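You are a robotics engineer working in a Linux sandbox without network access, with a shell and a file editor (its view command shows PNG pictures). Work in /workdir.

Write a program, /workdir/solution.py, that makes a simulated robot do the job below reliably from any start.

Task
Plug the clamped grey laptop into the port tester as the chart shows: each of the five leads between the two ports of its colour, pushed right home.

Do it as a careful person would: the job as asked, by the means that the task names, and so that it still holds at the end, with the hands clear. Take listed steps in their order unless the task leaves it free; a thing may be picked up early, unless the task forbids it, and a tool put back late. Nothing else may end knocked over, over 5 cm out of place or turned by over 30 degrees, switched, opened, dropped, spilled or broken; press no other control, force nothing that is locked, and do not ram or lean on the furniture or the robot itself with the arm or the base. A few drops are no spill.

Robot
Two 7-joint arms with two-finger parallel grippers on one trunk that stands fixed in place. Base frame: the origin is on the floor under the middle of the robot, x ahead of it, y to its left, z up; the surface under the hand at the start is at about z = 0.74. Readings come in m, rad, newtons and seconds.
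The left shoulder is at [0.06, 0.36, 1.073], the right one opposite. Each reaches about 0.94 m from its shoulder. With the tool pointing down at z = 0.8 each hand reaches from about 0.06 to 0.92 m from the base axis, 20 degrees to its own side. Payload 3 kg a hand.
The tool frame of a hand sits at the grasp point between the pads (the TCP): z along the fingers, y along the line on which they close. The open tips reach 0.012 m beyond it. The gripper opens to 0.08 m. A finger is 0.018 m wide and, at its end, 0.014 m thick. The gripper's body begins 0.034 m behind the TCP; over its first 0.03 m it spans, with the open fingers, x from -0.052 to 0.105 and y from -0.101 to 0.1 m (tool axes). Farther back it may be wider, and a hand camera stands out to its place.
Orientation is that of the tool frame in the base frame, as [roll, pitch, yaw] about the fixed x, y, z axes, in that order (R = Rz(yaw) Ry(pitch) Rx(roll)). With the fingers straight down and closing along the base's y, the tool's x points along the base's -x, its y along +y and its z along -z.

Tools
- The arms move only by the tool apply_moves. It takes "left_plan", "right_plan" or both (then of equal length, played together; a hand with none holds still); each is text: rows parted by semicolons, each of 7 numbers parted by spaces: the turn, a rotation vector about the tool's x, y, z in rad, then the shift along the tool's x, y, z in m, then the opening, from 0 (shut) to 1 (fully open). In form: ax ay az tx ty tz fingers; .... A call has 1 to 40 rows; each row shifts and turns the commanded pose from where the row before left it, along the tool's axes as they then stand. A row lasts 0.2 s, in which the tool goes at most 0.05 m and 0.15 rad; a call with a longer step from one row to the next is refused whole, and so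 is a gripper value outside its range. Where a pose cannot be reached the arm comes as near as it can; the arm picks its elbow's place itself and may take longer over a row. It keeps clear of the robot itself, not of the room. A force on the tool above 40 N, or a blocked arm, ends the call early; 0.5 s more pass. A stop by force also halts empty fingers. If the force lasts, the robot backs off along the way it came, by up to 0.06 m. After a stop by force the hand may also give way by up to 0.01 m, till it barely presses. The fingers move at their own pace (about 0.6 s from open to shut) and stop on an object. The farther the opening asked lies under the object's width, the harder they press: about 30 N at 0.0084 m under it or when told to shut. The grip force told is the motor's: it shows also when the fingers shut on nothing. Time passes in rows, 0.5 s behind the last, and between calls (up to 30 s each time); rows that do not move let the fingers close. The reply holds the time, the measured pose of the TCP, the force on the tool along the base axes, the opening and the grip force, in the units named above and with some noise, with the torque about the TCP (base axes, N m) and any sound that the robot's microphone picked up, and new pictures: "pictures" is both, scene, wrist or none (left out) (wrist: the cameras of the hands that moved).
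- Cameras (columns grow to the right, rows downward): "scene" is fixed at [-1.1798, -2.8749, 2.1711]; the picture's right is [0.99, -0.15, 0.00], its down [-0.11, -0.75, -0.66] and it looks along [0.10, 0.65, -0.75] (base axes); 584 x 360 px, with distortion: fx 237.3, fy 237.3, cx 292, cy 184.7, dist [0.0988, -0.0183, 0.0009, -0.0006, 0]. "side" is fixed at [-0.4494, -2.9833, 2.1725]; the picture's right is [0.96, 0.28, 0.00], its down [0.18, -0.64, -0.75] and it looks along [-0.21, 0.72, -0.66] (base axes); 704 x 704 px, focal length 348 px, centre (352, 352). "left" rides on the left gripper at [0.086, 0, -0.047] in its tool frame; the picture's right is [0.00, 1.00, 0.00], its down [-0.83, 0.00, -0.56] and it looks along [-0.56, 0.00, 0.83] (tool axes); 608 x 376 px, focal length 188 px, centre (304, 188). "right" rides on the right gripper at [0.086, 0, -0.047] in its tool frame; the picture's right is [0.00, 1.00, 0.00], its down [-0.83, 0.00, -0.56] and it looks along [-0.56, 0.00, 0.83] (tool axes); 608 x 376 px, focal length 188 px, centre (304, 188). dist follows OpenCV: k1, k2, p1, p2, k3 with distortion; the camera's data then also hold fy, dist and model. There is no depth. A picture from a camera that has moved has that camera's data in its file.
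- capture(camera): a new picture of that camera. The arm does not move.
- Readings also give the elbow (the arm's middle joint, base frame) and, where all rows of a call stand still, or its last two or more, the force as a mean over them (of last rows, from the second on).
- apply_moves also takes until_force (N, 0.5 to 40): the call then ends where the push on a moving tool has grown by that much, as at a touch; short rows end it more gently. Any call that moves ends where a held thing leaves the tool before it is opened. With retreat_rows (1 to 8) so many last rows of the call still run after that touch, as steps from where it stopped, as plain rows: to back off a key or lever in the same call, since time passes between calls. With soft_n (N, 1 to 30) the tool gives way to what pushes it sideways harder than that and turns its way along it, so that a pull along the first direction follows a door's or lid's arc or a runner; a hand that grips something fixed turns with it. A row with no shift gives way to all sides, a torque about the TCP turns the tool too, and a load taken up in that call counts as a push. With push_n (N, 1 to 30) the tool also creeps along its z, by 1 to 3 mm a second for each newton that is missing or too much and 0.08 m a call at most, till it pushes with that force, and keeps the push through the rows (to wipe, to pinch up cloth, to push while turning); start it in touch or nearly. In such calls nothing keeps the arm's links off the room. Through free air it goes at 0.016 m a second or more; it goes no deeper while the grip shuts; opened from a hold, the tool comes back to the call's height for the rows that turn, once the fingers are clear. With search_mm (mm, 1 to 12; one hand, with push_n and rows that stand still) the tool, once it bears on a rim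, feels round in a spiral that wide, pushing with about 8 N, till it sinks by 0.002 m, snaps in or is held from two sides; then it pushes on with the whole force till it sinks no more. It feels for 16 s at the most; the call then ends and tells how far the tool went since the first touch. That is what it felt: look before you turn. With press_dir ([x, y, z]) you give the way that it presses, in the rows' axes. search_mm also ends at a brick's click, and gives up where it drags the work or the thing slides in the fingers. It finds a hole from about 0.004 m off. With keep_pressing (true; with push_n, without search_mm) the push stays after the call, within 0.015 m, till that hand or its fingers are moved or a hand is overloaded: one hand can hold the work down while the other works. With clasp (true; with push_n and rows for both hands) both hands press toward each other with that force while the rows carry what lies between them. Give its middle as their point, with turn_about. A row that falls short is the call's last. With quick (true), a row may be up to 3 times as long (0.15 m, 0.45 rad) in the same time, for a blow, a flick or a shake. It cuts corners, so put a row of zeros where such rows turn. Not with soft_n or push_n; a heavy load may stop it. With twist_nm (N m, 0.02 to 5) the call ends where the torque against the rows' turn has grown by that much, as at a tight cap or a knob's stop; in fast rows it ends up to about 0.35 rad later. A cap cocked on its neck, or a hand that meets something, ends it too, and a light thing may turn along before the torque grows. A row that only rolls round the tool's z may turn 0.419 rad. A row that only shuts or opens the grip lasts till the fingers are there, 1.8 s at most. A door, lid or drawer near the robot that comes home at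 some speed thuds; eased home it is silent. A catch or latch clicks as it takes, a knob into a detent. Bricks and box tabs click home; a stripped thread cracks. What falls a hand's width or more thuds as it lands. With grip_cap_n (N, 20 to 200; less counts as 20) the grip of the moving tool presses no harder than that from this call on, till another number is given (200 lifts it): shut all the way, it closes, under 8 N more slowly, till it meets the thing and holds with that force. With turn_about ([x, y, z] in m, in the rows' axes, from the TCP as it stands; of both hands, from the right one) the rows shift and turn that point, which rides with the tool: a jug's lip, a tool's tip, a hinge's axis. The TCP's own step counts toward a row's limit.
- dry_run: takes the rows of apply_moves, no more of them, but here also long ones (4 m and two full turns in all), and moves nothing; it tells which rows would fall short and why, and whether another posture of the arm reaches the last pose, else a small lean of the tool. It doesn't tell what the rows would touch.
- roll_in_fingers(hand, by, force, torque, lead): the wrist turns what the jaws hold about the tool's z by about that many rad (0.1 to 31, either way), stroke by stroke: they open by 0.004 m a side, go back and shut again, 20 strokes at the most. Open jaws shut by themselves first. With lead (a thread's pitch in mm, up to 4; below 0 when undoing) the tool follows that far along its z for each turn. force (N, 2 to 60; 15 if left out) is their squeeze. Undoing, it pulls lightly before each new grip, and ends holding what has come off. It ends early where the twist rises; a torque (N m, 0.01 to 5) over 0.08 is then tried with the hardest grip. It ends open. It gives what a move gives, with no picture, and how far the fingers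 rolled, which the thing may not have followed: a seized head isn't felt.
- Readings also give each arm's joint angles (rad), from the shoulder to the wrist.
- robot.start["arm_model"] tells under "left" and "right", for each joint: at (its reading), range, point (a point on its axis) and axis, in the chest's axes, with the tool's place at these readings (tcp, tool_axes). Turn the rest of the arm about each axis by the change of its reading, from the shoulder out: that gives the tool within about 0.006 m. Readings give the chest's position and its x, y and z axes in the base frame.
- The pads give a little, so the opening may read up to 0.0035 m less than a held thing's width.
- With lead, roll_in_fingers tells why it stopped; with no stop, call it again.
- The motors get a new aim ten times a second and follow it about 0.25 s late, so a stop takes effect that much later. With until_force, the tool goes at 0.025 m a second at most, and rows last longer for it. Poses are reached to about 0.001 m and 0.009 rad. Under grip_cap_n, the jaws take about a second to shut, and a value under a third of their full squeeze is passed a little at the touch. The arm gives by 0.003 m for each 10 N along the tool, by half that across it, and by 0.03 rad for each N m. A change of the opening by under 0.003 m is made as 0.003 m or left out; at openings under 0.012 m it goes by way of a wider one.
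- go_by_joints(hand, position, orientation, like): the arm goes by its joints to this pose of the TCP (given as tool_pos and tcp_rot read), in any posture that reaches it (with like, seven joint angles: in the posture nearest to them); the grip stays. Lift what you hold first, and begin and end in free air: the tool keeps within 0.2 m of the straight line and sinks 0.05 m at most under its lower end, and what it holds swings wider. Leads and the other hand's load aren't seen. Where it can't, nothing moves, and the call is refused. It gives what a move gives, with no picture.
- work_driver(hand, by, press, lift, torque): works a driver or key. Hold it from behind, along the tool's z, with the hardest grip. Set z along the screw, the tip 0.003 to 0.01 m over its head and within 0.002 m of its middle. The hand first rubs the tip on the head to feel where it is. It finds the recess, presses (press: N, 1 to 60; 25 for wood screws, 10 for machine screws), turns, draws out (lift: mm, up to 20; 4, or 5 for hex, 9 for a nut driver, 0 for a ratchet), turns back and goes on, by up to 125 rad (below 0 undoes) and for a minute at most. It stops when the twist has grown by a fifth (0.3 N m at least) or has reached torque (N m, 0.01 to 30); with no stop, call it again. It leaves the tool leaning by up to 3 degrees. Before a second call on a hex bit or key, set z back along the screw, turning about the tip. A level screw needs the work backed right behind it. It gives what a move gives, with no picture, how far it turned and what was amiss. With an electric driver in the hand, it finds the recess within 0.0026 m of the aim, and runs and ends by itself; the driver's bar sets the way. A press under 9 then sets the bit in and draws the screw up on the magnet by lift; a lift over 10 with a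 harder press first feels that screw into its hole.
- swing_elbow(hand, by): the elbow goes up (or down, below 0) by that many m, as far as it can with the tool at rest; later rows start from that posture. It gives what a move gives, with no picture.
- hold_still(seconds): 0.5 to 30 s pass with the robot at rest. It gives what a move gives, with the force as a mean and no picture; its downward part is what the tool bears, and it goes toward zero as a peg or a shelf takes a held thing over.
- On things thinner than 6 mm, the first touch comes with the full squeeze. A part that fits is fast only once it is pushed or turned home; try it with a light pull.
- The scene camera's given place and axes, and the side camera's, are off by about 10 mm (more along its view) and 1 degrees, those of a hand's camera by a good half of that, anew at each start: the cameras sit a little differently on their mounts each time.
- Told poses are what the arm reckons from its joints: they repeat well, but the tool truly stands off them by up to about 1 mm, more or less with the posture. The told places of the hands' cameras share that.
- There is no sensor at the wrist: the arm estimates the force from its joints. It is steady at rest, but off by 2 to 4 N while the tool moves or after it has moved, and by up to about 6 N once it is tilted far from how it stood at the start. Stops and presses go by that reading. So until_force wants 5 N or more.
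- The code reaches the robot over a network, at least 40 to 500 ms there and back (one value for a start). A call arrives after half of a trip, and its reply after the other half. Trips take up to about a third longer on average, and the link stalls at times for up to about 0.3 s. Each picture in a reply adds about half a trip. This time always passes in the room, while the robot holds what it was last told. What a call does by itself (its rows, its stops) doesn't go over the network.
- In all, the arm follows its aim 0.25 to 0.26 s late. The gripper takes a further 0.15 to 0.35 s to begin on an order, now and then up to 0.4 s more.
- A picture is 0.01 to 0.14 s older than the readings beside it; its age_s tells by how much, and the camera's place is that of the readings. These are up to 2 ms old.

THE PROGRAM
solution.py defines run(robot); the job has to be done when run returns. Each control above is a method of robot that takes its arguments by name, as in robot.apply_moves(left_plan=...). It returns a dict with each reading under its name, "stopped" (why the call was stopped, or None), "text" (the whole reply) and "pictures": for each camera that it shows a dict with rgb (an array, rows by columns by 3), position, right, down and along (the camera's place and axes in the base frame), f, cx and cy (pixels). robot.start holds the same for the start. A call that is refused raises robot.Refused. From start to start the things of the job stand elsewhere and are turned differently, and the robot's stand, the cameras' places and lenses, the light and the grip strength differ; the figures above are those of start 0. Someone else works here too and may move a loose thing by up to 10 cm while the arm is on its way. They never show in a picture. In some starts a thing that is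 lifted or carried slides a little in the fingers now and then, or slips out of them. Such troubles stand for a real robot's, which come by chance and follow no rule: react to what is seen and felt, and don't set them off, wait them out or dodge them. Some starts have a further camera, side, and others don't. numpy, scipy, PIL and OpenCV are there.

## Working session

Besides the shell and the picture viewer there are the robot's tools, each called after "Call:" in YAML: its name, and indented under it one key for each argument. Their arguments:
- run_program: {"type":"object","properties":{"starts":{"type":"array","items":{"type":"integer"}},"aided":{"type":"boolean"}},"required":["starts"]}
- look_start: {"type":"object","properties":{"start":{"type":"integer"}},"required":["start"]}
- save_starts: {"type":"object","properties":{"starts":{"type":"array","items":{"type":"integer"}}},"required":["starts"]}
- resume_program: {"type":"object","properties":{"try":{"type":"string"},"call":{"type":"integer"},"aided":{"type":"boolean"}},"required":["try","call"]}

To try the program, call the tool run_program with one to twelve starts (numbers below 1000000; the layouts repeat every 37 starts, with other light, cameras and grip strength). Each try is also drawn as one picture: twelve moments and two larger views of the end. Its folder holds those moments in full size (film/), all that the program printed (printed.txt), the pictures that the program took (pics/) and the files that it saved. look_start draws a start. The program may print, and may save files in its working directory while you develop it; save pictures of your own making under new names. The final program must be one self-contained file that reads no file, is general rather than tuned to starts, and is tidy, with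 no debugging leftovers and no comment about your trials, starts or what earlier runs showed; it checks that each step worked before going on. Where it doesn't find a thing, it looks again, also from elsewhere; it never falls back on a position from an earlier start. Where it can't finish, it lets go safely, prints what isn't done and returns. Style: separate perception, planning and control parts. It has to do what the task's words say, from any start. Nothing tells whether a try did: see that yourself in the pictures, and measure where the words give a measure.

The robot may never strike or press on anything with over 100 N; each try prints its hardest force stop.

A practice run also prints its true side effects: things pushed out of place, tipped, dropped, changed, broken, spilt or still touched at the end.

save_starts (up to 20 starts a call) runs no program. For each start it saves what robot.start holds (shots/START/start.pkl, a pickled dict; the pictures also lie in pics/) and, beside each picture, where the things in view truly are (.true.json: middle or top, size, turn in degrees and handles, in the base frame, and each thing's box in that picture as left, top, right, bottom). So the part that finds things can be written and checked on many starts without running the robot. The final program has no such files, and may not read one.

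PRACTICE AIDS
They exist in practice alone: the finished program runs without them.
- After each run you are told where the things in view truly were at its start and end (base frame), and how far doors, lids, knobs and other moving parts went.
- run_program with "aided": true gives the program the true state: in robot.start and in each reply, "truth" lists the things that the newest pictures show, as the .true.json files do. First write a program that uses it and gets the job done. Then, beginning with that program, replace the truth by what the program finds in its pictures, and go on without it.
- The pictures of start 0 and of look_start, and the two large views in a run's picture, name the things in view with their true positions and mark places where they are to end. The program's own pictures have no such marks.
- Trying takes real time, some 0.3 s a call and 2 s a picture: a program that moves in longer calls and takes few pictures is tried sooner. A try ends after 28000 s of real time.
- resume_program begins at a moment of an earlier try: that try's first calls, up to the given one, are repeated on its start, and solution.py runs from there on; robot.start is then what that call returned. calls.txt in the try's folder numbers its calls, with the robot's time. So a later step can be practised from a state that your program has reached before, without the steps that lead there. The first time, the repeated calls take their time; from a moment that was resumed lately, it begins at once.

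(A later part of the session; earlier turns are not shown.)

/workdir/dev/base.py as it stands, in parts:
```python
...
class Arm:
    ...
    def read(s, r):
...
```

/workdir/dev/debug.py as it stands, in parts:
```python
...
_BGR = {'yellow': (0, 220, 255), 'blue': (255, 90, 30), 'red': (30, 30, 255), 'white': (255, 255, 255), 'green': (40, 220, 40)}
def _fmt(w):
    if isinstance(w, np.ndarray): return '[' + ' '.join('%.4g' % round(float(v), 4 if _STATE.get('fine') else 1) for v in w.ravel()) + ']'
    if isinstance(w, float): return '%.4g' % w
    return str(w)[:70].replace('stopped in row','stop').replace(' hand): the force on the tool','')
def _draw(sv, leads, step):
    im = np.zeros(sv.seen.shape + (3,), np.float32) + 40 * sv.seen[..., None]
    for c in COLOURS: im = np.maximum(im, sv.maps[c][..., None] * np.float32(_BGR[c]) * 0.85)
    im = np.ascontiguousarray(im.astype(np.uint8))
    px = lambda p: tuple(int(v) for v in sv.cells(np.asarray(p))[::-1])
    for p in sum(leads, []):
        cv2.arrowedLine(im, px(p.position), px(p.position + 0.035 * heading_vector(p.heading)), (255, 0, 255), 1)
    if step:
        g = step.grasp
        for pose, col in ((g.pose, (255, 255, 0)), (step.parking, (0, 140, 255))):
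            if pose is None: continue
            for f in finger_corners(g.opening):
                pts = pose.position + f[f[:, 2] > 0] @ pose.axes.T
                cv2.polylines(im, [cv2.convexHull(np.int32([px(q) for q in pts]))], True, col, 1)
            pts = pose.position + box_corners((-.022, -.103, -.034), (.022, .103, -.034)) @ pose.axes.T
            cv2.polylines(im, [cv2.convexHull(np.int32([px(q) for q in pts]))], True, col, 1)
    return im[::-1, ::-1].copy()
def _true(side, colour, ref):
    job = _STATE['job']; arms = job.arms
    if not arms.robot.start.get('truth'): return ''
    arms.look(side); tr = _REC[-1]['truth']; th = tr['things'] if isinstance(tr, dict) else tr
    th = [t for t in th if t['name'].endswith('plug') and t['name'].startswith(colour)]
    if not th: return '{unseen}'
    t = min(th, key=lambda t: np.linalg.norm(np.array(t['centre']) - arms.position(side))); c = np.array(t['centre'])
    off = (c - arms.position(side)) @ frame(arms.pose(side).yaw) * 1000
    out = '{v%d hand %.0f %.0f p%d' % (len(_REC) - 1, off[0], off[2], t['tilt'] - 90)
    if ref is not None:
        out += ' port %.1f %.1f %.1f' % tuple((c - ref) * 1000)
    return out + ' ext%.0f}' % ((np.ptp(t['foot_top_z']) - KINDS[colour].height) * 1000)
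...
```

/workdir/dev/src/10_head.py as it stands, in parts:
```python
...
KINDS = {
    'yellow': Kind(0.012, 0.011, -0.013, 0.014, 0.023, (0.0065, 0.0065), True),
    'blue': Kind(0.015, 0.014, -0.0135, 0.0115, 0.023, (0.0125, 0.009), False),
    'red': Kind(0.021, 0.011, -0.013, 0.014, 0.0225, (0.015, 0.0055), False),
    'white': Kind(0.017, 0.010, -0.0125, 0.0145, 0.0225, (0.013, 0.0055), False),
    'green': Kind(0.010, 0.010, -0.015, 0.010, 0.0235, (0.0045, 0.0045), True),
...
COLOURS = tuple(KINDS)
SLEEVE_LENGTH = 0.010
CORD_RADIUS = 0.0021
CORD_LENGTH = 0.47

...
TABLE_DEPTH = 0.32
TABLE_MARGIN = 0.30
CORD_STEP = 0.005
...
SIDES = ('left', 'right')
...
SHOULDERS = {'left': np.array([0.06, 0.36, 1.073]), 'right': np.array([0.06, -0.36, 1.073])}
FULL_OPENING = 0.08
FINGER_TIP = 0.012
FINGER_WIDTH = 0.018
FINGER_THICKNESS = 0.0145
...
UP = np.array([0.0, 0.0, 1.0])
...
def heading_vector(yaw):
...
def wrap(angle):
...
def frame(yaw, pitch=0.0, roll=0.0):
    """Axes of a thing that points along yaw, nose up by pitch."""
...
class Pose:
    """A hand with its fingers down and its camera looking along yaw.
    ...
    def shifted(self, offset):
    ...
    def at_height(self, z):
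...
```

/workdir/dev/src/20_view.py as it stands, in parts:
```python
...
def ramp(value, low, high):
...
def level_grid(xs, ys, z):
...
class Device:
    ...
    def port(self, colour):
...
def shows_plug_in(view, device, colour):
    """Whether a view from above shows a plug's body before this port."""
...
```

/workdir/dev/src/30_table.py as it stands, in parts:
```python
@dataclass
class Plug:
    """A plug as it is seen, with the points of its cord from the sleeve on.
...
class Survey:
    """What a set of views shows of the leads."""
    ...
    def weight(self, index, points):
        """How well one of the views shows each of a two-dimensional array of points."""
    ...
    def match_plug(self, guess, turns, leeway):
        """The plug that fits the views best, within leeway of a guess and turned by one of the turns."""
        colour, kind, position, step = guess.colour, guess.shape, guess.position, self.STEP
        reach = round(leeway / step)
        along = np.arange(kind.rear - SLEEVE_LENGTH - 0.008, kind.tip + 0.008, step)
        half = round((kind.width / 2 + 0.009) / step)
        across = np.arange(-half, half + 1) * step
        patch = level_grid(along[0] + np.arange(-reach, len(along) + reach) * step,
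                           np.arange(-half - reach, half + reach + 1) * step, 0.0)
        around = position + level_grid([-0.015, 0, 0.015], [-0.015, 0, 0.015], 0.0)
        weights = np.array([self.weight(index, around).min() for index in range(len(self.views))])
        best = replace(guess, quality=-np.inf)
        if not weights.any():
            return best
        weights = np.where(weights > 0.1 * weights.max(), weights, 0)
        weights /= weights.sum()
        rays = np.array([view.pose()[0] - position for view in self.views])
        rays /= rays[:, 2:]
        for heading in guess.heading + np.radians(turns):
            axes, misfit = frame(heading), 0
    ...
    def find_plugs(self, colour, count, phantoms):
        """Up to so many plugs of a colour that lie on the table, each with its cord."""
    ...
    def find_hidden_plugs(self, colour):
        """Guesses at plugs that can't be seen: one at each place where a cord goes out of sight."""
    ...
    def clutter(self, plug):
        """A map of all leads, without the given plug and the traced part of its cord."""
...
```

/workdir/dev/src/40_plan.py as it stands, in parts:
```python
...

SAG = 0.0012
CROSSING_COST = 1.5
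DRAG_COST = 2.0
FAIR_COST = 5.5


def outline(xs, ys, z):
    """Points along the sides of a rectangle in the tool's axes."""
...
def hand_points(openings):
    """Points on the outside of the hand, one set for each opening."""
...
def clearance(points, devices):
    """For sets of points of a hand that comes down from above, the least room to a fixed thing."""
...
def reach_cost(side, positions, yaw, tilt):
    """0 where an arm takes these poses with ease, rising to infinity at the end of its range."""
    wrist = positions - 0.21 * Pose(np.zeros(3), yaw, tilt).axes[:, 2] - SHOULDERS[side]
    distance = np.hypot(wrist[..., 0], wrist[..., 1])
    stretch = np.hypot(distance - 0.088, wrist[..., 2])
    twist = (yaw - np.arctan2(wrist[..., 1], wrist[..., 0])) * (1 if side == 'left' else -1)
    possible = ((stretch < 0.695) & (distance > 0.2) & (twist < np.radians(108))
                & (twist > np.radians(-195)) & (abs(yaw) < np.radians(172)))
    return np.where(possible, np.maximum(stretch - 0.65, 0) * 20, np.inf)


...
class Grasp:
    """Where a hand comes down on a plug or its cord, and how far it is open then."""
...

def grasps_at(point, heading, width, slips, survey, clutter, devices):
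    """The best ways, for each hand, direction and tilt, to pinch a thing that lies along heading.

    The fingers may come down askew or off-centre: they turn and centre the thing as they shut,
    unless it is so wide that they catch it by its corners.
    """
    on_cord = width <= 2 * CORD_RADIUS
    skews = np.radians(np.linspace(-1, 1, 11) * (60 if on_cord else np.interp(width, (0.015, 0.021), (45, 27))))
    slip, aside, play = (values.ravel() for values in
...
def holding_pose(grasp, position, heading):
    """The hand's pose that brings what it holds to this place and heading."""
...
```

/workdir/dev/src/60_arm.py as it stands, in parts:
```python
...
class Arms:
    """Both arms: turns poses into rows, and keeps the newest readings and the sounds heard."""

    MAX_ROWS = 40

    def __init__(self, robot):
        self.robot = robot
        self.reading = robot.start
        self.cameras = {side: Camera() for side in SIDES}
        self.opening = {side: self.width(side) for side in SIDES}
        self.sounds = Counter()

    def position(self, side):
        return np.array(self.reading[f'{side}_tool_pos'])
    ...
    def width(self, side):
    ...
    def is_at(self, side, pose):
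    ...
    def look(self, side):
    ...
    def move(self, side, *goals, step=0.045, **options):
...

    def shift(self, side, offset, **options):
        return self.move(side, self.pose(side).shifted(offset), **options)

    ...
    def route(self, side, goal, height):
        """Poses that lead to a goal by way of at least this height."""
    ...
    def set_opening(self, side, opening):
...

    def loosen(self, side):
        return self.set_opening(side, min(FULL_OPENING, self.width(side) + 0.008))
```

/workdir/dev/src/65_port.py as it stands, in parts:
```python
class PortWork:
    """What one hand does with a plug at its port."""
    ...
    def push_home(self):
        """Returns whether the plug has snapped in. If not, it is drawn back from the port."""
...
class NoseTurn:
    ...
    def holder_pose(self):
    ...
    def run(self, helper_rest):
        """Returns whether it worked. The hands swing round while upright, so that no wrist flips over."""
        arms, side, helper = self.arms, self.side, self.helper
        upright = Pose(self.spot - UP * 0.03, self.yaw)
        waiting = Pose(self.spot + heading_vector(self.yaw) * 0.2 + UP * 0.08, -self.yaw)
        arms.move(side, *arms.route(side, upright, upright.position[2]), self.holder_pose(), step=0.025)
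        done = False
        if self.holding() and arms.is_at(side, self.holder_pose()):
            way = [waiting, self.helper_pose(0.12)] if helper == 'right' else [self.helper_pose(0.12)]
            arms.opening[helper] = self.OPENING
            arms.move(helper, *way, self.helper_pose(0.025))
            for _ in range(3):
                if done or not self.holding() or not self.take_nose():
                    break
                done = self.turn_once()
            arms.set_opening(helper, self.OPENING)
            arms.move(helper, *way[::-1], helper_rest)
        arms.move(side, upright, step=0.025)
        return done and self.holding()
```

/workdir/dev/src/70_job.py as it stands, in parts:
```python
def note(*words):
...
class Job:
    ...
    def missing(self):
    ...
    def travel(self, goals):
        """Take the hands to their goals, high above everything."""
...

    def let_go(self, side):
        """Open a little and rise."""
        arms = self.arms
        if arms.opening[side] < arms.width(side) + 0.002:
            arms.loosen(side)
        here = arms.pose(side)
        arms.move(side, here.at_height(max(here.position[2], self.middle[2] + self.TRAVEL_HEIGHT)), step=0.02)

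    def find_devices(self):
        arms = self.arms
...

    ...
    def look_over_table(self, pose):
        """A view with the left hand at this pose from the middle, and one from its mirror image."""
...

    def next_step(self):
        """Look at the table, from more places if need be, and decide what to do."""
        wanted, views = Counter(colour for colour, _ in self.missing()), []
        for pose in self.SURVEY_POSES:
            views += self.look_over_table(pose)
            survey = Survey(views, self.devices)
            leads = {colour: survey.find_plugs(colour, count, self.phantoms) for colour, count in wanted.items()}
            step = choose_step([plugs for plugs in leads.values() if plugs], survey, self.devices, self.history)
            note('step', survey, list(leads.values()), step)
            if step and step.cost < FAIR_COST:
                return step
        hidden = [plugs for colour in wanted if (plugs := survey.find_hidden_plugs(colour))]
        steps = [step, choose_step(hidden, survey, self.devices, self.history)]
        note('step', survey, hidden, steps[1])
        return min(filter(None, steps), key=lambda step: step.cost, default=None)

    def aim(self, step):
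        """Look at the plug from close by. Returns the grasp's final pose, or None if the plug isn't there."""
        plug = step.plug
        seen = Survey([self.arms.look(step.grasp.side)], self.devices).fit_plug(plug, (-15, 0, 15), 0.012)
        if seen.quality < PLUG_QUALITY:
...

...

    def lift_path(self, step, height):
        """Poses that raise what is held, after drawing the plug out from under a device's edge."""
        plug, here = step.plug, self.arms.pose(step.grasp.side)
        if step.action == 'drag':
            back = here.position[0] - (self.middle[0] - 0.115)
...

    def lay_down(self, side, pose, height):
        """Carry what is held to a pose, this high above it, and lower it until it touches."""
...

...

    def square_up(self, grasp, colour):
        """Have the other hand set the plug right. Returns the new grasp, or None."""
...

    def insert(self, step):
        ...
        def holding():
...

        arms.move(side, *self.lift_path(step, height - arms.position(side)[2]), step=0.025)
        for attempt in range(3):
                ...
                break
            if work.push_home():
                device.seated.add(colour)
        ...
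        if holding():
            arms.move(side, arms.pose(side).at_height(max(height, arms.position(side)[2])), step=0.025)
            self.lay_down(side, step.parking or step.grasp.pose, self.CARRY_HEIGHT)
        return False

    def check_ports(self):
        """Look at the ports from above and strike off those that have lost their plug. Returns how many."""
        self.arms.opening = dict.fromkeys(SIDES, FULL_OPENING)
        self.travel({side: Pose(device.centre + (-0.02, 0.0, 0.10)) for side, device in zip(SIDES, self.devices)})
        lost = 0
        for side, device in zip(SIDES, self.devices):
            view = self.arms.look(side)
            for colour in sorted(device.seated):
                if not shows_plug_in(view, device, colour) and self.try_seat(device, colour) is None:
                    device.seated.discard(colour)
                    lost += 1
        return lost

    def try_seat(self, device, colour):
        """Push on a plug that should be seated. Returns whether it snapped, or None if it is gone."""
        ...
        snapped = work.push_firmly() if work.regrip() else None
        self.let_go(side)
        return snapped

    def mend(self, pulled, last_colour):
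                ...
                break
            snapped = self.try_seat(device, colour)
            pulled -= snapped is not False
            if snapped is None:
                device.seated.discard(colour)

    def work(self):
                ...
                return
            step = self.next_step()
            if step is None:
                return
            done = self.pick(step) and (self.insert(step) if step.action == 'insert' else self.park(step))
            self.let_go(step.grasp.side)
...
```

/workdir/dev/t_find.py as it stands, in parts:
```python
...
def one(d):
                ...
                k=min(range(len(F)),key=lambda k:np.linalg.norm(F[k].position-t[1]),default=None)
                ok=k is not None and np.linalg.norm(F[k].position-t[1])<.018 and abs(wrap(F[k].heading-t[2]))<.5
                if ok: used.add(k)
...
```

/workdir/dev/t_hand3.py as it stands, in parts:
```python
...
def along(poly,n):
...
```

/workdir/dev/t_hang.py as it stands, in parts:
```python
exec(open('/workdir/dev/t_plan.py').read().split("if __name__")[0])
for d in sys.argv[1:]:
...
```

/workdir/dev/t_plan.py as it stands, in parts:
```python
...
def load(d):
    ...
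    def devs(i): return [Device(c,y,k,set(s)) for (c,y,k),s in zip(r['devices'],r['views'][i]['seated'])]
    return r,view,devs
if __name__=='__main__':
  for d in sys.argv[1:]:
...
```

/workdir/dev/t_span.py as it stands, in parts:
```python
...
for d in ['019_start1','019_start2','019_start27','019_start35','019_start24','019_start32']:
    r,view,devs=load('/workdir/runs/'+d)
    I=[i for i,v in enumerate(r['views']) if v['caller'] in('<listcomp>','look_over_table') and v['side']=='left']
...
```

View /workdir/view/a.png

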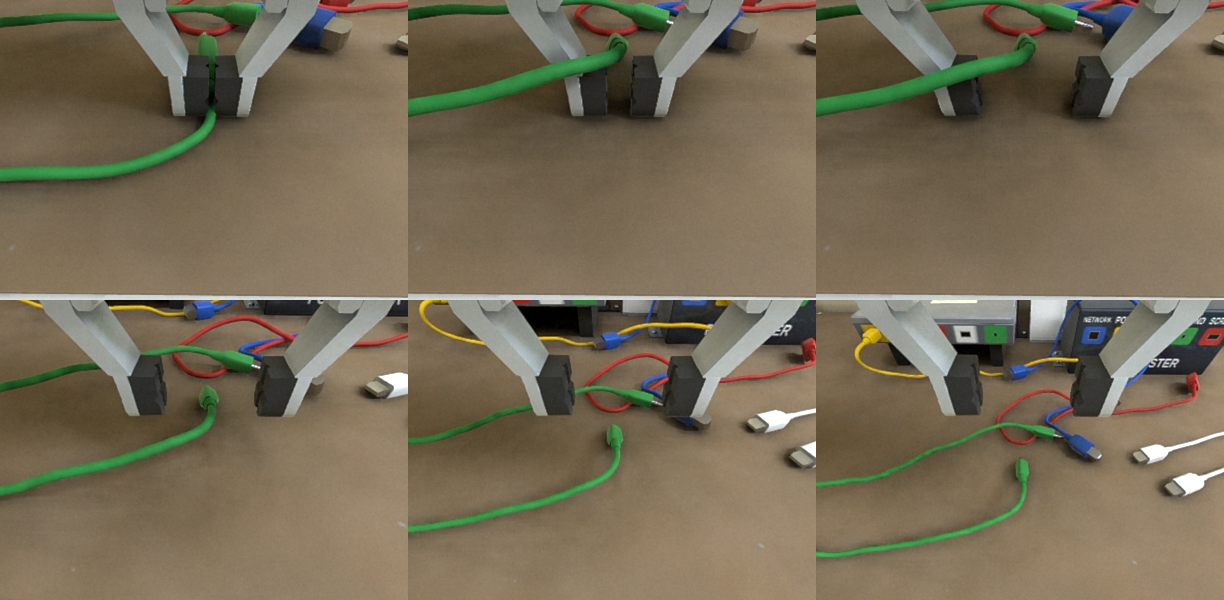

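```bash
cd /workdir; cp -r dev/src dev/src_v2; sed -i 's/abs(wrap(F\[k\].heading-t\[2\]))<.5/abs(wrap(2*(F[k].heading-t[2])))<1/' dev/t_find.py
R="runs/019_start1 runs/019_start18 runs/019_start2 runs/019_start24 runs/019_start26 runs/019_start27 runs/019_start32 runs/019_start35 runs/017_start0 runs/017_start6 runs/017_start13 runs/017_start1"; echo $R > dev/R
python3 dev/t_find.py $R; cp /tmp/find.pkl /tmp/find0.pkl
python3 - <<'E'
import re
p='/workdir/dev/src/30_table.py'; s=open(p).read()
s=s.replace("""        weights = np.array([self.weight(index, around).min() for index in range(len(self.views))])
""","""        weights = np.array([self.weight(index, around) for index in range(len(self.views))])
        weights = weights.mean((1, 2)) * (weights > 0).mean((1, 2)) ** 8
""").replace("around = position + level_grid([-0.015, 0, 0.015], [-0.015, 0, 0.015], 0.0)","around = position + level_grid(*[np.linspace(-0.018, 0.018, 7)] * 2, 0.0)")
open(p,'w').write(s)
E
python3 dev/t_find.py -v $R | grep -v "start26 [1-3][0-9][0-9] " | cut -c1-90
```

```text
Counter({'hit': 413, 'miss': 74, 'false': 24}) time 0.18
xy err pct [1.2 2.7 4.1] z [0.6 2.  3.7]
Counter({'hit': 431, 'miss': 56, 'false': 29}) time 0.21
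xy err pct [1.3 2.7 4.1] z [0.6 1.8 3.8]
miss /019_start18 122 red [-0.159 -0.086  0.01 ] 0 0.00
false /019_start18 122 red [-0.161 -0.087  0.005] 0 0.69
miss /019_start18 125 red [-0.161 -0.08   0.005] 0 0.00
false /019_start18 125 red [-0.163 -0.08   0.005] 0 0.72
miss /019_start18 128 red [-0.161 -0.081  0.005] 0 0.00
miss /019_start18 148 red [-0.177 -0.086  0.012] 14 0.00
miss /019_start24 12 green [-0.285  0.113  0.005] 0 0.00
false /019_start24 12 green [-0.283  0.113  0.006] 0 0.95
miss /019_start26 28 red [-0.05  -0.214  0.012] -8 0.00
miss /019_start26 46 green [-0.118  0.139  0.136] -50 0.00
miss /019_start26 46 green [-0.119  0.139  0.136] -50 0.00
false /019_start26 46 green [-0.038  0.256  0.006] 0 0.74
miss /019_start26 49 red [-0.042 -0.208  0.011] -26 0.00
false /019_start26 49 red [-0.043 -0.215  0.011] 0 0.79
miss /019_start26 49 green [-0.252 -0.091  0.006] 0 0.00
miss /019_start26 64 red [-0.058 -0.204  0.011] 3 0.00
false /019_start26 64 red [-0.06  -0.198  0.011] 0 0.89
miss /019_start26 80 blue [-0.093  0.009  0.011] -13 0.00
false /019_start26 80 blue [-0.091  0.005  0.008] 0 0.67
miss /019_start26 86 blue [-0.005  0.136  0.076] 21 0.00
miss /019_start27 52 white [-0.229 -0.078  0.005] 0 0.00
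miss /019_start27 55 white [-0.211 -0.07   0.005] 0 0.00
miss /019_start27 55 white [-0.229 -0.076  0.005] 0 0.00
miss /019_start32 25 blue [0.017 0.026 0.009] 9 0.00
false /019_start32 25 blue [0.017 0.023 0.007] 0 0.81
miss /019_start32 31 blue [0.02  0.024 0.009] 8 0.00
false /019_start32 31 blue [0.021 0.024 0.007] 0 0.87
miss /019_start32 46 yellow [-0.166  0.117  0.007] 0 0.00
false /019_start32 46 yellow [-0.053  0.245  0.006] 0 0.70
miss /019_start32 52 yellow [-0.164  0.117  0.007] 6 0.00
false /019_start32 52 yellow [-0.165  0.117  0.006] 0 0.67
miss /019_start32 59 yellow [-0.165  0.116  0.006] 0 0.00
false /019_start32 59 yellow [-0.146  0.165  0.006] 0 0.68
miss /019_start32 86 green [-0.198  0.104  0.005] -2 0.00
false /019_start32 86 green [-0.193  0.151  0.005] 0 0.72
miss /019_start35 80 green [-0.184  0.026  0.005] 0 0.00
miss /019_start35 83 green [-0.184  0.026  0.005] 0 0.00
miss /019_start35 89 green [-0.184  0.026  0.005] 0 0.00
miss s/017_start0 18 red [-0.195 -0.016  0.005] 0 0.00
false s/017_start0 18 red [-0.192 -0.014  0.01 ] 0 0.73
miss s/017_start0 24 red [-0.185 -0.01   0.005] 0 0.00
false s/017_start0 24 red [-0.181 -0.007  0.01 ] 0 0.68
miss s/017_start0 36 red [-0.185 -0.011  0.005] 0 0.00
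false s/017_start0 36 red [-0.181 -0.007  0.01 ] 0 0.67
miss s/017_start6 28 red [-0.155 -0.028  0.005] 0 0.00
miss s/017_start6 28 red [-0.173 -0.002  0.005] 0 0.00
false s/017_start6 28 red [-0.174 -0.003  0.011] 0 0.67
miss /017_start13 64 blue [-0.105  0.171  0.007] 0 0.00
false /017_start13 64 blue [-0.106  0.169  0.007] 0 0.96
miss /017_start13 151 white [-0.241 -0.123  0.012] -16 0.00
false /017_start13 151 white [-0.242 -0.121  0.008] 0 0.94
```

```bash
cd /workdir; grep -n "weights = " dev/src/30_table.py; python3 - <<'E'
p='/workdir/dev/src/40_plan.py'; s=open(p).read()
head=s[:s.index('def grasps_at(')]
head=head.replace("""FAIR_COST = 5.5
""","""FAIR_COST = 5.5
BURYING_COST = 7.0
BOW_MARGIN = 0.028
""").replace("""    possible = ((stretch < 0.695) & (distance > 0.2) & (twist < np.radians(108))
                & (twist > np.radians(-195)) & (abs(yaw) < np.radians(172)))
""","""    least, most = np.radians(TWIST_RANGES[side])
    possible = (stretch < 0.695) & (distance > 0.2) & (least < twist) & (twist < most) & (abs(yaw) < 3.0)
""").replace("""    twist = (yaw - np.arctan2(wrist[..., 1], wrist[..., 0])) * (1 if side == 'left' else -1)
""","""    twist = yaw - np.arctan2(wrist[..., 1], wrist[..., 0])
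""").replace("SAG = 0.0012\n","SAG = 0.0012\nTWIST_RANGES = {'left': (-150, 108), 'right': (-108, 195)}\n")
body='''def holding_pose(grasp, position, yaw):
    """The hand's pose at this yaw that brings what it holds to a place."""
    return Pose(position - frame(yaw) @ grasp.to_plug, yaw, grasp.pose.tilt)


def squared_grasp(grasp, colour):
    """The same hand's hold on a plug that is taken anew in the air, straight and well into the pads."""
    depth = 0.004
    ahead = depth * np.tan(grasp.pose.tilt) - KINDS[colour].grip_place
    return replace(grasp, to_plug=np.array([ahead, 0.0, -depth]), width=KINDS[colour].width)


def port_pose(grasp, device, colour, gap):
    """The hand's pose with the plug's nose this far before its port."""
    middle = device.port(colour) + device.axes @ (-gap - KINDS[colour].tip, 0.0, SAG)
    return holding_pose(grasp, middle, device.yaw)


def serving_side(device, colour):
    """The arm that is nearer to a port."""
    return min(SIDES, key=lambda side: np.linalg.norm(device.port(colour) - SHOULDERS[side]))


def anchor_of(colour, device):
    """Where the cord leaves a seated plug."""
    return device.port(colour) - device.axes[:, 0] * 0.037


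def depth_in_bow(points, colour, devices):
    """How far points lie inside the V that a lead forms once both plugs are seated (below 0 outside)."""
    left, right = (anchor_of(colour, device) for device in devices)
    spread = np.arcsin(min(1.0, np.linalg.norm(left - right) / CORD_LENGTH))
    x, y, _ = np.moveaxis(points - (left + right) / 2, -1, 0)
    x = x + np.cos(spread) * CORD_LENGTH / 2
    return np.minimum(x, x * np.sin(spread) - abs(y) * np.cos(spread))


def destinations(plugs, devices):
    """For each loose plug of one lead, the devices that it may go to, and what each choice costs.

    It is best to pair them so that the lead won't cross itself and its other plug isn't dragged along.
    """
    colour = plugs[0].colour
    free = [device for device in devices if colour not in device.seated]
    if len(free) == 1:
        return {plug: [(free[0], 0.0)] for plug in plugs}
    if len(plugs) == 1 or plugs[0].hidden:
        return {plug: [(device, abs(device.centre[1] - plug.position[1])) for device in free] for plug in plugs}
    left = np.cross(UP, sum(heading_vector(plug.heading) for plug in plugs) + (0.3, 0, 0))
    plugs = sorted(plugs, key=lambda plug: -plug.position @ left)

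    def cost(rank, place):
        distance = np.linalg.norm(plugs[1 - rank].position - anchor_of(colour, free[place]))
        return CROSSING_COST * (rank != place) + 6 * max(0.0, distance - 0.3)

    return {plugs[rank]: [(free[place], cost(rank, place)) for place in range(2)] for rank in range(2)}


@dataclass
class Step:
    """Take a plug and 'insert' it, 'park' it elsewhere, or 'drag' it there by its cord."""
    action: str
    plug: Plug
    device: Device
    grasp: Grasp
    parking: Pose
    cost: float


class Handling:
    """The ways to take one plug, and to lay it down clear of the bows of some other leads."""

    def __init__(self, plug, targets, bows, survey, devices):
        self.plug, self.targets, self.survey, self.devices = plug, targets, survey, devices
        self.clutter = survey.clutter(plug)
        self.anchors = [anchor_of(plug.colour, device) for device in devices if plug.colour in device.seated]
        self.litter = cv2.GaussianBlur(cv2.blur(self.clutter + ~survey.seen, (60, 55)), (0, 0), 5)
        self.unfit = 25 * self.litter + 99.0 * ~self.on_table(survey.grid)
        for colour in bows:
            self.unfit += 8 * ramp(depth_in_bow(survey.grid, colour, devices), -BOW_MARGIN - 0.02, -BOW_MARGIN)
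        spots = survey.grid[::10, ::10].reshape(-1, 3)
        self.spots = spots[self.on_table(spots)]

    def on_table(self, points):
        """Whether a hand can come down at these points at any yaw."""
        x, y, _ = np.moveaxis(points - np.mean([device.centre for device in self.devices], axis=0), -1, 0)
        return (0.04 - TABLE_DEPTH < x) & (x < -0.145) & (abs(y) < TABLE_MARGIN + 0.03)

    def grasps_at(self, point, heading, width, slips):
        """The best ways, for each hand, direction and tilt, to pinch a thing that lies along heading.

        The fingers may come down askew or off-centre: they turn and centre the thing as they shut,
        unless it is so wide that they catch it by its corners.
        """
        on_cord = width <= 2 * CORD_RADIUS
        most_skew = np.radians(60 if on_cord else np.interp(width, (0.015, 0.021), (45, 27)))
        slip, aside, play = (values.ravel() for values in
                             np.meshgrid(slips, np.arange(-0.030, 0.031, 0.006), (0.003, 0.0055)))
        patch = level_grid(np.linspace(-0.01, 0.01, 11), np.linspace(-0.058, 0.058, 59), 0.0).reshape(-1, 3)
        best = {}
        for skew, backwards, tilt in itertools.product(np.linspace(-most_skew, most_skew, 11),
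                                                       (False, True), (0.0, 0.15, 0.3)):
            yaw = wrap(heading + skew + np.pi * backwards)
            level_axes, axes = frame(yaw), Pose(point, yaw, tilt).axes
            opening = FINGER_WIDTH * np.tan(abs(skew)) + width / np.cos(skew) + 2 * (abs(aside) + play)
            rise = self.survey.level + FINGER_TIP * np.cos(tilt) + FINGER_WIDTH / 2 * np.sin(tilt) - point[2]
            middles = point + np.outer(slip, heading_vector(heading)) + np.outer(aside, level_axes[:, 1])
            positions = middles + level_axes @ (-rise * np.tan(tilt), 0, rise)
            room = clearance(positions[:, None] + hand_points(opening) @ axes.T, self.devices)
            swept = abs(patch[:, 1]) < opening[:, None] / 2 + FINGER_THICKNESS + 0.002
            litter = (self.clutter[self.survey.cells(middles[:, None] + patch @ level_axes.T)] * swept).sum(1) / 8
            cost = (litter * (1 + on_cord) + (skew / 0.75) ** 2 + abs(aside) * 20 + abs(slip - slips[0]) * 150
                    + tilt + np.maximum(0.012 - room, 0) * 70 + (play.max() - play) * 100)
            cost[(room < 0.003) | (opening > FULL_OPENING)] = np.inf
            for side in SIDES:
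                total = cost + reach_cost(side, positions, yaw, tilt)
                i, key = total.argmin(), (side, backwards, tilt)
                if total[i] < (best[key].cost if key in best else np.inf):
                    to_plug = np.array([rise * np.tan(tilt) + (slip[i] if backwards else -slip[i]), 0, -rise])
                    best[key] = Grasp(side, Pose(positions[i], yaw, tilt), opening[i], width, to_plug,
                                      backwards, float(total[i]))
        return list(best.values())

    def parking_pose(self, device, grasp, lag):
        """Where to lay the plug down, held lag behind its middle, and what that costs.

        A cord that is pushed, or turned far, arches up and stands its plug on end.
        """
        plug, cells, held = self.plug, self.survey.cells, self.spots
        way = held - grasp.pose.position
        base = 3 * np.linalg.norm(way, axis=1) + abs(held[:, 1] - device.centre[1])
        base += 8 * np.mean([self.litter[cells(held - way * share)] for share in (0.25, 0.5, 0.75)], axis=0)
        base += self.unfit[cells(held)] / 2 if lag else 6 * np.maximum(-way @ heading_vector(plug.heading), 0)
        for anchor in self.anchors:
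            base[np.linalg.norm(held - anchor, axis=1) > CORD_LENGTH - lag - 0.06] = np.inf
        trail = np.arctan2(*(plug.position - held).T[1::-1])
        best = None, np.inf
        for turn in np.radians(np.arange(-200, 201, 20)):
            pose = holding_pose(grasp, np.zeros(3), grasp.pose.yaw + turn)
            heading = wrap(pose.yaw + np.pi * grasp.backwards)
            spots = held + heading_vector(heading) * lag
            cost = (base + self.unfit[cells(spots)] * (0.5 if lag else 1.0) + abs(turn) + 0.4 * heading ** 2
                    + 15 * lag * abs(wrap(heading - trail))
                    + reach_cost(grasp.side, held + pose.position, pose.yaw, pose.tilt)
                    + 2 * reach_cost(serving_side(device, plug.colour), spots, heading, 0.0))
            cost[np.linalg.norm(spots - plug.position, axis=1) < 0.04] = np.inf
            if cost.min() < best[1]:
                best = pose.shifted(held[cost.argmin()]).at_height(grasp.pose.position[2]), float(cost.min())
        return best

    def steps_by_body(self):
        """The steps that begin with a grasp on the plug itself."""
        plug = self.plug
        slips = plug.shape.grip_place + np.array([0.0, -0.003, 0.002])
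        for grasp in self.grasps_at(plug.position, plug.heading, plug.shape.width, slips):
            for device, choice in self.targets:
                parking, cost = self.parking_pose(device, grasp, 0.0)
                yield Step('park', plug, device, grasp, parking, choice + grasp.cost + 1.2 + 0.25 * cost)
                if not grasp.backwards:
                    pose = port_pose(grasp, device, plug.colour, -0.015)
                    cost = float(reach_cost(grasp.side, pose.position, pose.yaw, pose.tilt))
                    yield Step('insert', plug, device, grasp, parking, choice + grasp.cost + cost)

    def steps_by_cord(self, index):
        """The steps that begin with a grasp on one point of the plug's cord."""
        plug = self.plug
        device, choice = min(self.targets, key=lambda target: target[1])
        lag = SLEEVE_LENGTH - plug.shape.rear + index * CORD_STEP
        run = plug.cord[index - 2] - plug.cord[index + 2]
        point = np.r_[plug.cord[index, :2], self.survey.level + CORD_RADIUS]
        hanging = sum(max(0.0, 0.14 - np.linalg.norm(point - anchor)) for anchor in self.anchors)
        for grasp in self.grasps_at(point, np.arctan2(run[1], run[0]), 2 * CORD_RADIUS, (0.0,)):
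            parking, cost = self.parking_pose(device, grasp, lag)
            yield Step('drag', plug, device, grasp, parking,
                       choice + grasp.cost + DRAG_COST + 8 * lag + 40 * hanging + 0.25 * cost)


class Planner:
    """Chooses the next step. No lead is laid over a loose plug that can be moved away first."""

    def __init__(self, survey, leads, unseen, devices, history):
        self.survey, self.leads, self.unseen, self.devices, self.history = survey, leads, unseen, devices, history

    def doubt(self, step):
        """What speaks against a step because its plug is hard to make out or its like has been tried before."""
        cost = max(0.0, 0.9 - step.plug.quality) * 3
        for earlier, failed in self.history:
            if (earlier.plug.colour, earlier.action) == (step.plug.colour, step.action):
                cost += 0.25
                if np.linalg.norm(earlier.grasp.pose.position - step.grasp.pose.position) < 0.025:
                    alike = abs(wrap(earlier.grasp.pose.yaw - step.grasp.pose.yaw)) < 0.3
                    cost += (1.0 if failed else 0.5) * (1 + alike)
        return cost

    def best_step(self, plugs, clearing=False):
        """The cheapest step with one of these plugs of a lead, in a list that is empty if there is none."""
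        def cheapest(steps):
            steps = [replace(step, cost=step.cost + self.doubt(step)) for step in steps
                     if np.isfinite(step.cost) and not (clearing and step.action == 'insert')]
            return sorted(best + steps, key=lambda step: step.cost)[:1]

        best = []
        if not plugs:
            return best
        bows = [colour for colour in COLOURS if colour != plugs[0].colour and (clearing or colour not in self.leads)]
        options = [Handling(plug, targets, bows, self.survey, self.devices)
                   for plug, targets in destinations(plugs, self.devices).items()]
        for handling in options:
            if not handling.plug.hidden:
                best = cheapest(handling.steps_by_body())
        for index, handling in itertools.product(range(3, 40, 3), options):
            floor = DRAG_COST + 8 * index * CORD_STEP + 0.8
            if index < len(handling.plug.cord) - 3 and not (best and best[0].cost < floor):
                best = cheapest(handling.steps_by_cord(index))
        return best

    def in_the_way_of(self, colour):
        return [plug for other, plugs in self.leads.items() if other != colour for plug in plugs
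                if depth_in_bow(plug.position, colour, self.devices) > -BOW_MARGIN]

    def urgency(self, colour):
        begun = any(colour in device.seated for device in self.devices)
        farthest = max((plug.position[0] for plug in self.leads[colour]), default=np.inf)
        return -begun, -self.unseen[colour], len(self.in_the_way_of(colour)), -farthest

    def choose(self, guessing):
        """The next step, or None. With guessing, cords are also taken whose plugs can't be seen."""
        steps, cleared = [], set()
        for colour in sorted(self.leads, key=self.urgency):
            own = self.best_step(self.leads[colour])
            if guessing and not (own and own[0].cost < FAIR_COST):
                own += self.best_step(self.survey.find_hidden_plugs(colour))
            in_the_way = self.in_the_way_of(colour)
            at_risk = len(in_the_way) + self.unseen.total() - self.unseen[colour]
            steps += [replace(step, cost=step.cost + BURYING_COST * min(at_risk, 2)) for step in own]
            for plug in in_the_way:
                steps += [] if plug in cleared else self.best_step([plug], clearing=True)
                cleared.add(plug)
            if any(step.cost < FAIR_COST for step in steps):
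                break
        return min(steps, key=lambda step: step.cost, default=None)


'''
open(p,'w').write(head+body)
p='/workdir/dev/src/30_table.py'; s=open(p).read()
s=s.replace("@dataclass\nclass Plug:","@dataclass(eq=False)\nclass Plug:"); open(p,'w').write(s)
p='/workdir/dev/src/10_head.py'; s=open(p).read()
s=s.replace("CORD_LENGTH = 0.47","CORD_LENGTH = 0.44"); open(p,'w').write(s)

p='/workdir/dev/src/70_job.py'; s=open(p).read()
def rep(a,b):
    global s
    assert a in s,a
    s=s.replace(a,b)
def between(a,b,new):
    global s
    i=s.index(a); j=s.index(b,i); s=s[:i]+new+s[j:]
between('    def let_go(','    def find_devices','''    def let_go(self, side):
        """Open, as wide as there is room so that no cord stays caught, and rise."""
        arms, here = self.arms, self.arms.pose(side)
        openings = arms.width(side) + np.array([0.008, 0.018, 0.034])
        room = clearance(here.position + hand_points(openings) @ here.axes.T, self.devices)
        arms.set_opening(side, min(FULL_OPENING, max([openings[0], *openings[room > 0.006]])))
        arms.move(side, here.at_height(max(here.position[2], self.middle[2] + self.TRAVEL_HEIGHT)), step=0.02)

''')
between('    def next_step(','    def aim(','''    def next_step(self):
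        """Look at the table, from more places if need be, and decide what to do."""
        wanted, views, step = Counter(colour for colour, _ in self.missing()), [], None
        for pose in self.SURVEY_POSES:
            views += self.look_over_table(pose)
            survey = Survey(views, self.devices)
            leads = {colour: survey.find_plugs(colour, count, self.phantoms) for colour, count in wanted.items()}
            unseen = wanted - Counter(plug.colour for plugs in leads.values() for plug in plugs)
            last = pose is self.SURVEY_POSES[-1]
            if last or not unseen:
                step = Planner(survey, leads, unseen, self.devices, self.history).choose(guessing=last)
            note('step', survey, list(leads.values()), step)
            if step and step.cost < FAIR_COST:
                break
        return step

''')
between('    def lay_down(','    def square_up(','''    def lay_down(self, step, height):
        """Take what is held to its parking place, or else back, and lower it. Returns whether it got there."""
        arms, side = self.arms, step.grasp.side
        parked = step.parking is not None and arms.carry(side, step.parking.shifted(UP * height))
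        if not parked and arms.width(side) > 0.001:
            arms.carry(side, self.lift_path(step, step.grasp.pose, height)[-1])
        arms.move(side, arms.pose(side).at_height(step.grasp.pose.position[2] - 0.002), step=0.004, until_force=6)
        note('laid', arms.width(side), arms.reading['stopped'])
        return parked

    def park(self, step):
        side, height = step.grasp.side, 0.022 if step.action == 'drag' else 0.04
        lifted = self.arms.carry(side, *self.lift_path(step, self.arms.pose(side), height))
        return self.lay_down(step if lifted else replace(step, parking=None), height)

''')
rep("def lift_path(self, step, height):","def lift_path(self, step, here, height):")
rep("        plug, here = step.plug, self.arms.pose(step.grasp.side)\n","        plug = step.plug\n")
between("        arms.move(side, *self.lift_path(step, height - arms","            if work.push_home()",'''        free = arms.carry(side, *self.lift_path(step, arms.pose(side), height - arms.position(side)[2]))
        for attempt in range(3):
            if free and (attempt or (grasp.width < kind.width and not kind.round_nose)):
                grasp = self.square_up(grasp, colour)
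            if grasp is None or not free or not holding():
                break
            work = PortWork(arms, grasp, device, colour)
            free = arms.carry(side, *arms.route(side, work.pose(0.03), height))
            note('carried', arms.width(side), arms.reading['stopped'], work)
            if not (free and holding() and arms.is_at(side, work.pose(0.03))):
                break
''')
rep("""            arms.move(side, arms.pose(side).at_height(max(height, arms.position(side)[2])), step=0.025)
            self.lay_down(side, step.parking or step.grasp.pose, self.CARRY_HEIGHT)
""","""            arms.carry(side, arms.pose(side).at_height(max(height, arms.position(side)[2])))
            self.lay_down(step, self.CARRY_HEIGHT)
""")
between("    def check_ports(","    def try_seat(",'''    def check_ports(self):
        """Look at the ports from above, and feel where they aren't as thought. Returns how many lost a plug."""
        self.arms.opening = dict.fromkeys(SIDES, FULL_OPENING)
        self.travel({side: Pose(device.centre + (-0.02, 0.0, 0.10)) for side, device in zip(SIDES, self.devices)})
        views, before = [self.arms.look(side) for side in SIDES], self.missing()
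        for (view, device), colour in itertools.product(zip(views, self.devices), COLOURS):
            if shows_plug_in(view, device, colour) != (colour in device.seated):
                self.try_seat(device, colour)
        return max(0, len(self.missing()) - len(before))

''')
rep("""        self.let_go(side)
        return snapped
""","""        device.seated = device.seated - {colour} if snapped is None else device.seated | {colour}
        self.let_go(side)
        return snapped
""")
rep("""            snapped = self.try_seat(device, colour)
            pulled -= snapped is not False
            if snapped is None:
                device.seated.discard(colour)
""","""            pulled -= self.try_seat(device, colour) is not False
""")
rep("""            step = self.next_step()
            if step is None:
                return
""","""            step = self.next_step()
            if step is None:
                return
""")
open(p,'w').write(s)

p='/workdir/dev/src/60_arm.py'; s=open(p).read()
rep("""    def shift(self, side, offset""",'''    def carry(self, side, *goals):
        """Move what is held, but stop if its cord snags. Each snag lets the next pull be a little harder."""
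        if self.move(side, *goals, step=0.01, until_force=min(self.SNAG_FORCE + 3 * self.snags, 30)):
            return True
        note('SNAG', self.reading['stopped'], np.array(self.reading[f'{side}_ft_force']), self.width(side))
        self.snags += self.width(side) > 0.001
        return False

    def shift(self, side, offset''')
rep("    MAX_ROWS = 40\n","    MAX_ROWS = 40\n    SNAG_FORCE = 11\n")
rep("        self.sounds = Counter()\n","        self.sounds = Counter()\n        self.snags = 0\n")
rep("""
    def loosen(self, side):
        return self.set_opening(side, min(FULL_OPENING, self.width(side) + 0.008))
""","")
open(p,'w').write(s)
p='/workdir/dev/src/65_port.py'; s=open(p).read()
rep("""        arms.move(side, *arms.route(side, upright, upright.position[2]), self.holder_pose(), step=0.025)
""","""        if not arms.carry(side, *arms.route(side, upright, upright.position[2])):
            return False
        arms.move(side, self.holder_pose(), step=0.025)
""")
open(p,'w').write(s)
E
cat > dev/t_first.py <<'E'
exec(open('/workdir/dev/t_plan.py').read().split("if __name__")[0])
dbg=open('/workdir/dev/debug.py').read(); exec(dbg[dbg.index('_BGR ='):dbg.index('def _fmt')]); exec(dbg[dbg.index('def _draw'):dbg.index('def _true')])
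ims=[]
for a in sys.argv[1:]:
    d,i=a.split(':'); i=int(i); r,view,devs=load('/workdir/runs/'+d); D=devs(i); sv=Survey([view(i),view(i+1)],D)
    want=Counter(c for c in COLOURS for x in D if c not in x.seated); leads={c:sv.find_plugs(c,n,[]) for c,n in want.items()}
    un=want-Counter(p.colour for ps in leads.values() for p in ps); t0=time.time(); P=Planner(sv,leads,un,D,[]); st=P.choose(bool(un))
    print(a,dict(un),[(c,len(P.in_the_way_of(c))) for c in sorted(leads,key=P.urgency)],st and (st.action,st.plug.colour,st.grasp.side,round(st.cost,1),round(np.degrees(st.grasp.pose.yaw)),st.parking and round(np.degrees(st.parking.yaw))),'%.1fs'%(time.time()-t0))
    ims.append(_draw(sv,list(leads.values()),st)[:,90:-90])
h=min(i.shape[0] for i in ims); w=min(i.shape[1] for i in ims); ims=[i[:h,:w] for i in ims]
cv2.imwrite('/workdir/view/a.png',np.vstack([np.hstack(ims[k:k+2]) for k in range(0,len(ims),2)]))
E
python3 dev/t_first.py 019_start26:12 019_start18:12 019_start18:35 019_start18:77 019_start1:12 019_start2:12 019_start24:12 019_start32:12
```

```text
56:        weights = [self.weight(index, self.grid) for index in range(len(views))]
88:        weights = np.array([self.weight(index, around) for index in range(len(self.views))])
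89:        weights = weights.mean((1, 2)) * (weights > 0).mean((1, 2)) ** 8
93:        weights = np.where(weights > 0.1 * weights.max(), weights, 0)
019_start26:12 {} [('red', 3), ('green', 5), ('blue', 6), ('yellow', 6), ('white', 7)] ('park', 'yellow', 'right', np.float64(4.0), 36, 116) 2.6s
019_start18:12 {} [('yellow', 2), ('red', 3), ('blue', 4), ('white', 4), ('green', 4)] ('drag', 'red', 'left', np.float64(2.8), -89, -89) 1.1s
019_start18:35 {} [('red', 1), ('blue', 2), ('white', 2), ('green', 2)] ('drag', 'blue', 'right', np.float64(4.2), 100, 40) 1.5s
019_start18:77 {} [('red', 0)] ('drag', 'red', 'left', np.float64(6.8), -57, -57) 1.2s
019_start1:12 {} [('yellow', 3), ('blue', 4), ('red', 4), ('white', 4), ('green', 6)] ('drag', 'red', 'left', np.float64(2.7), -81, -81) 2.3s
019_start2:12 {} [('yellow', 1), ('blue', 3), ('red', 3), ('white', 4), ('green', 5)] ('drag', 'red', 'left', np.float64(3.1), -102, -42) 0.9s
019_start24:12 {} [('yellow', 0), ('white', 2), ('blue', 4), ('red', 4), ('green', 6)] ('insert', 'yellow', 'left', 1.7, -33, -33) 0.4s
019_start32:12 {} [('blue', 2), ('yellow', 2), ('red', 4), ('white', 6), ('green', 6)] ('park', 'yellow', 'left', np.float64(2.8), -24, -24) 2.6s
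```

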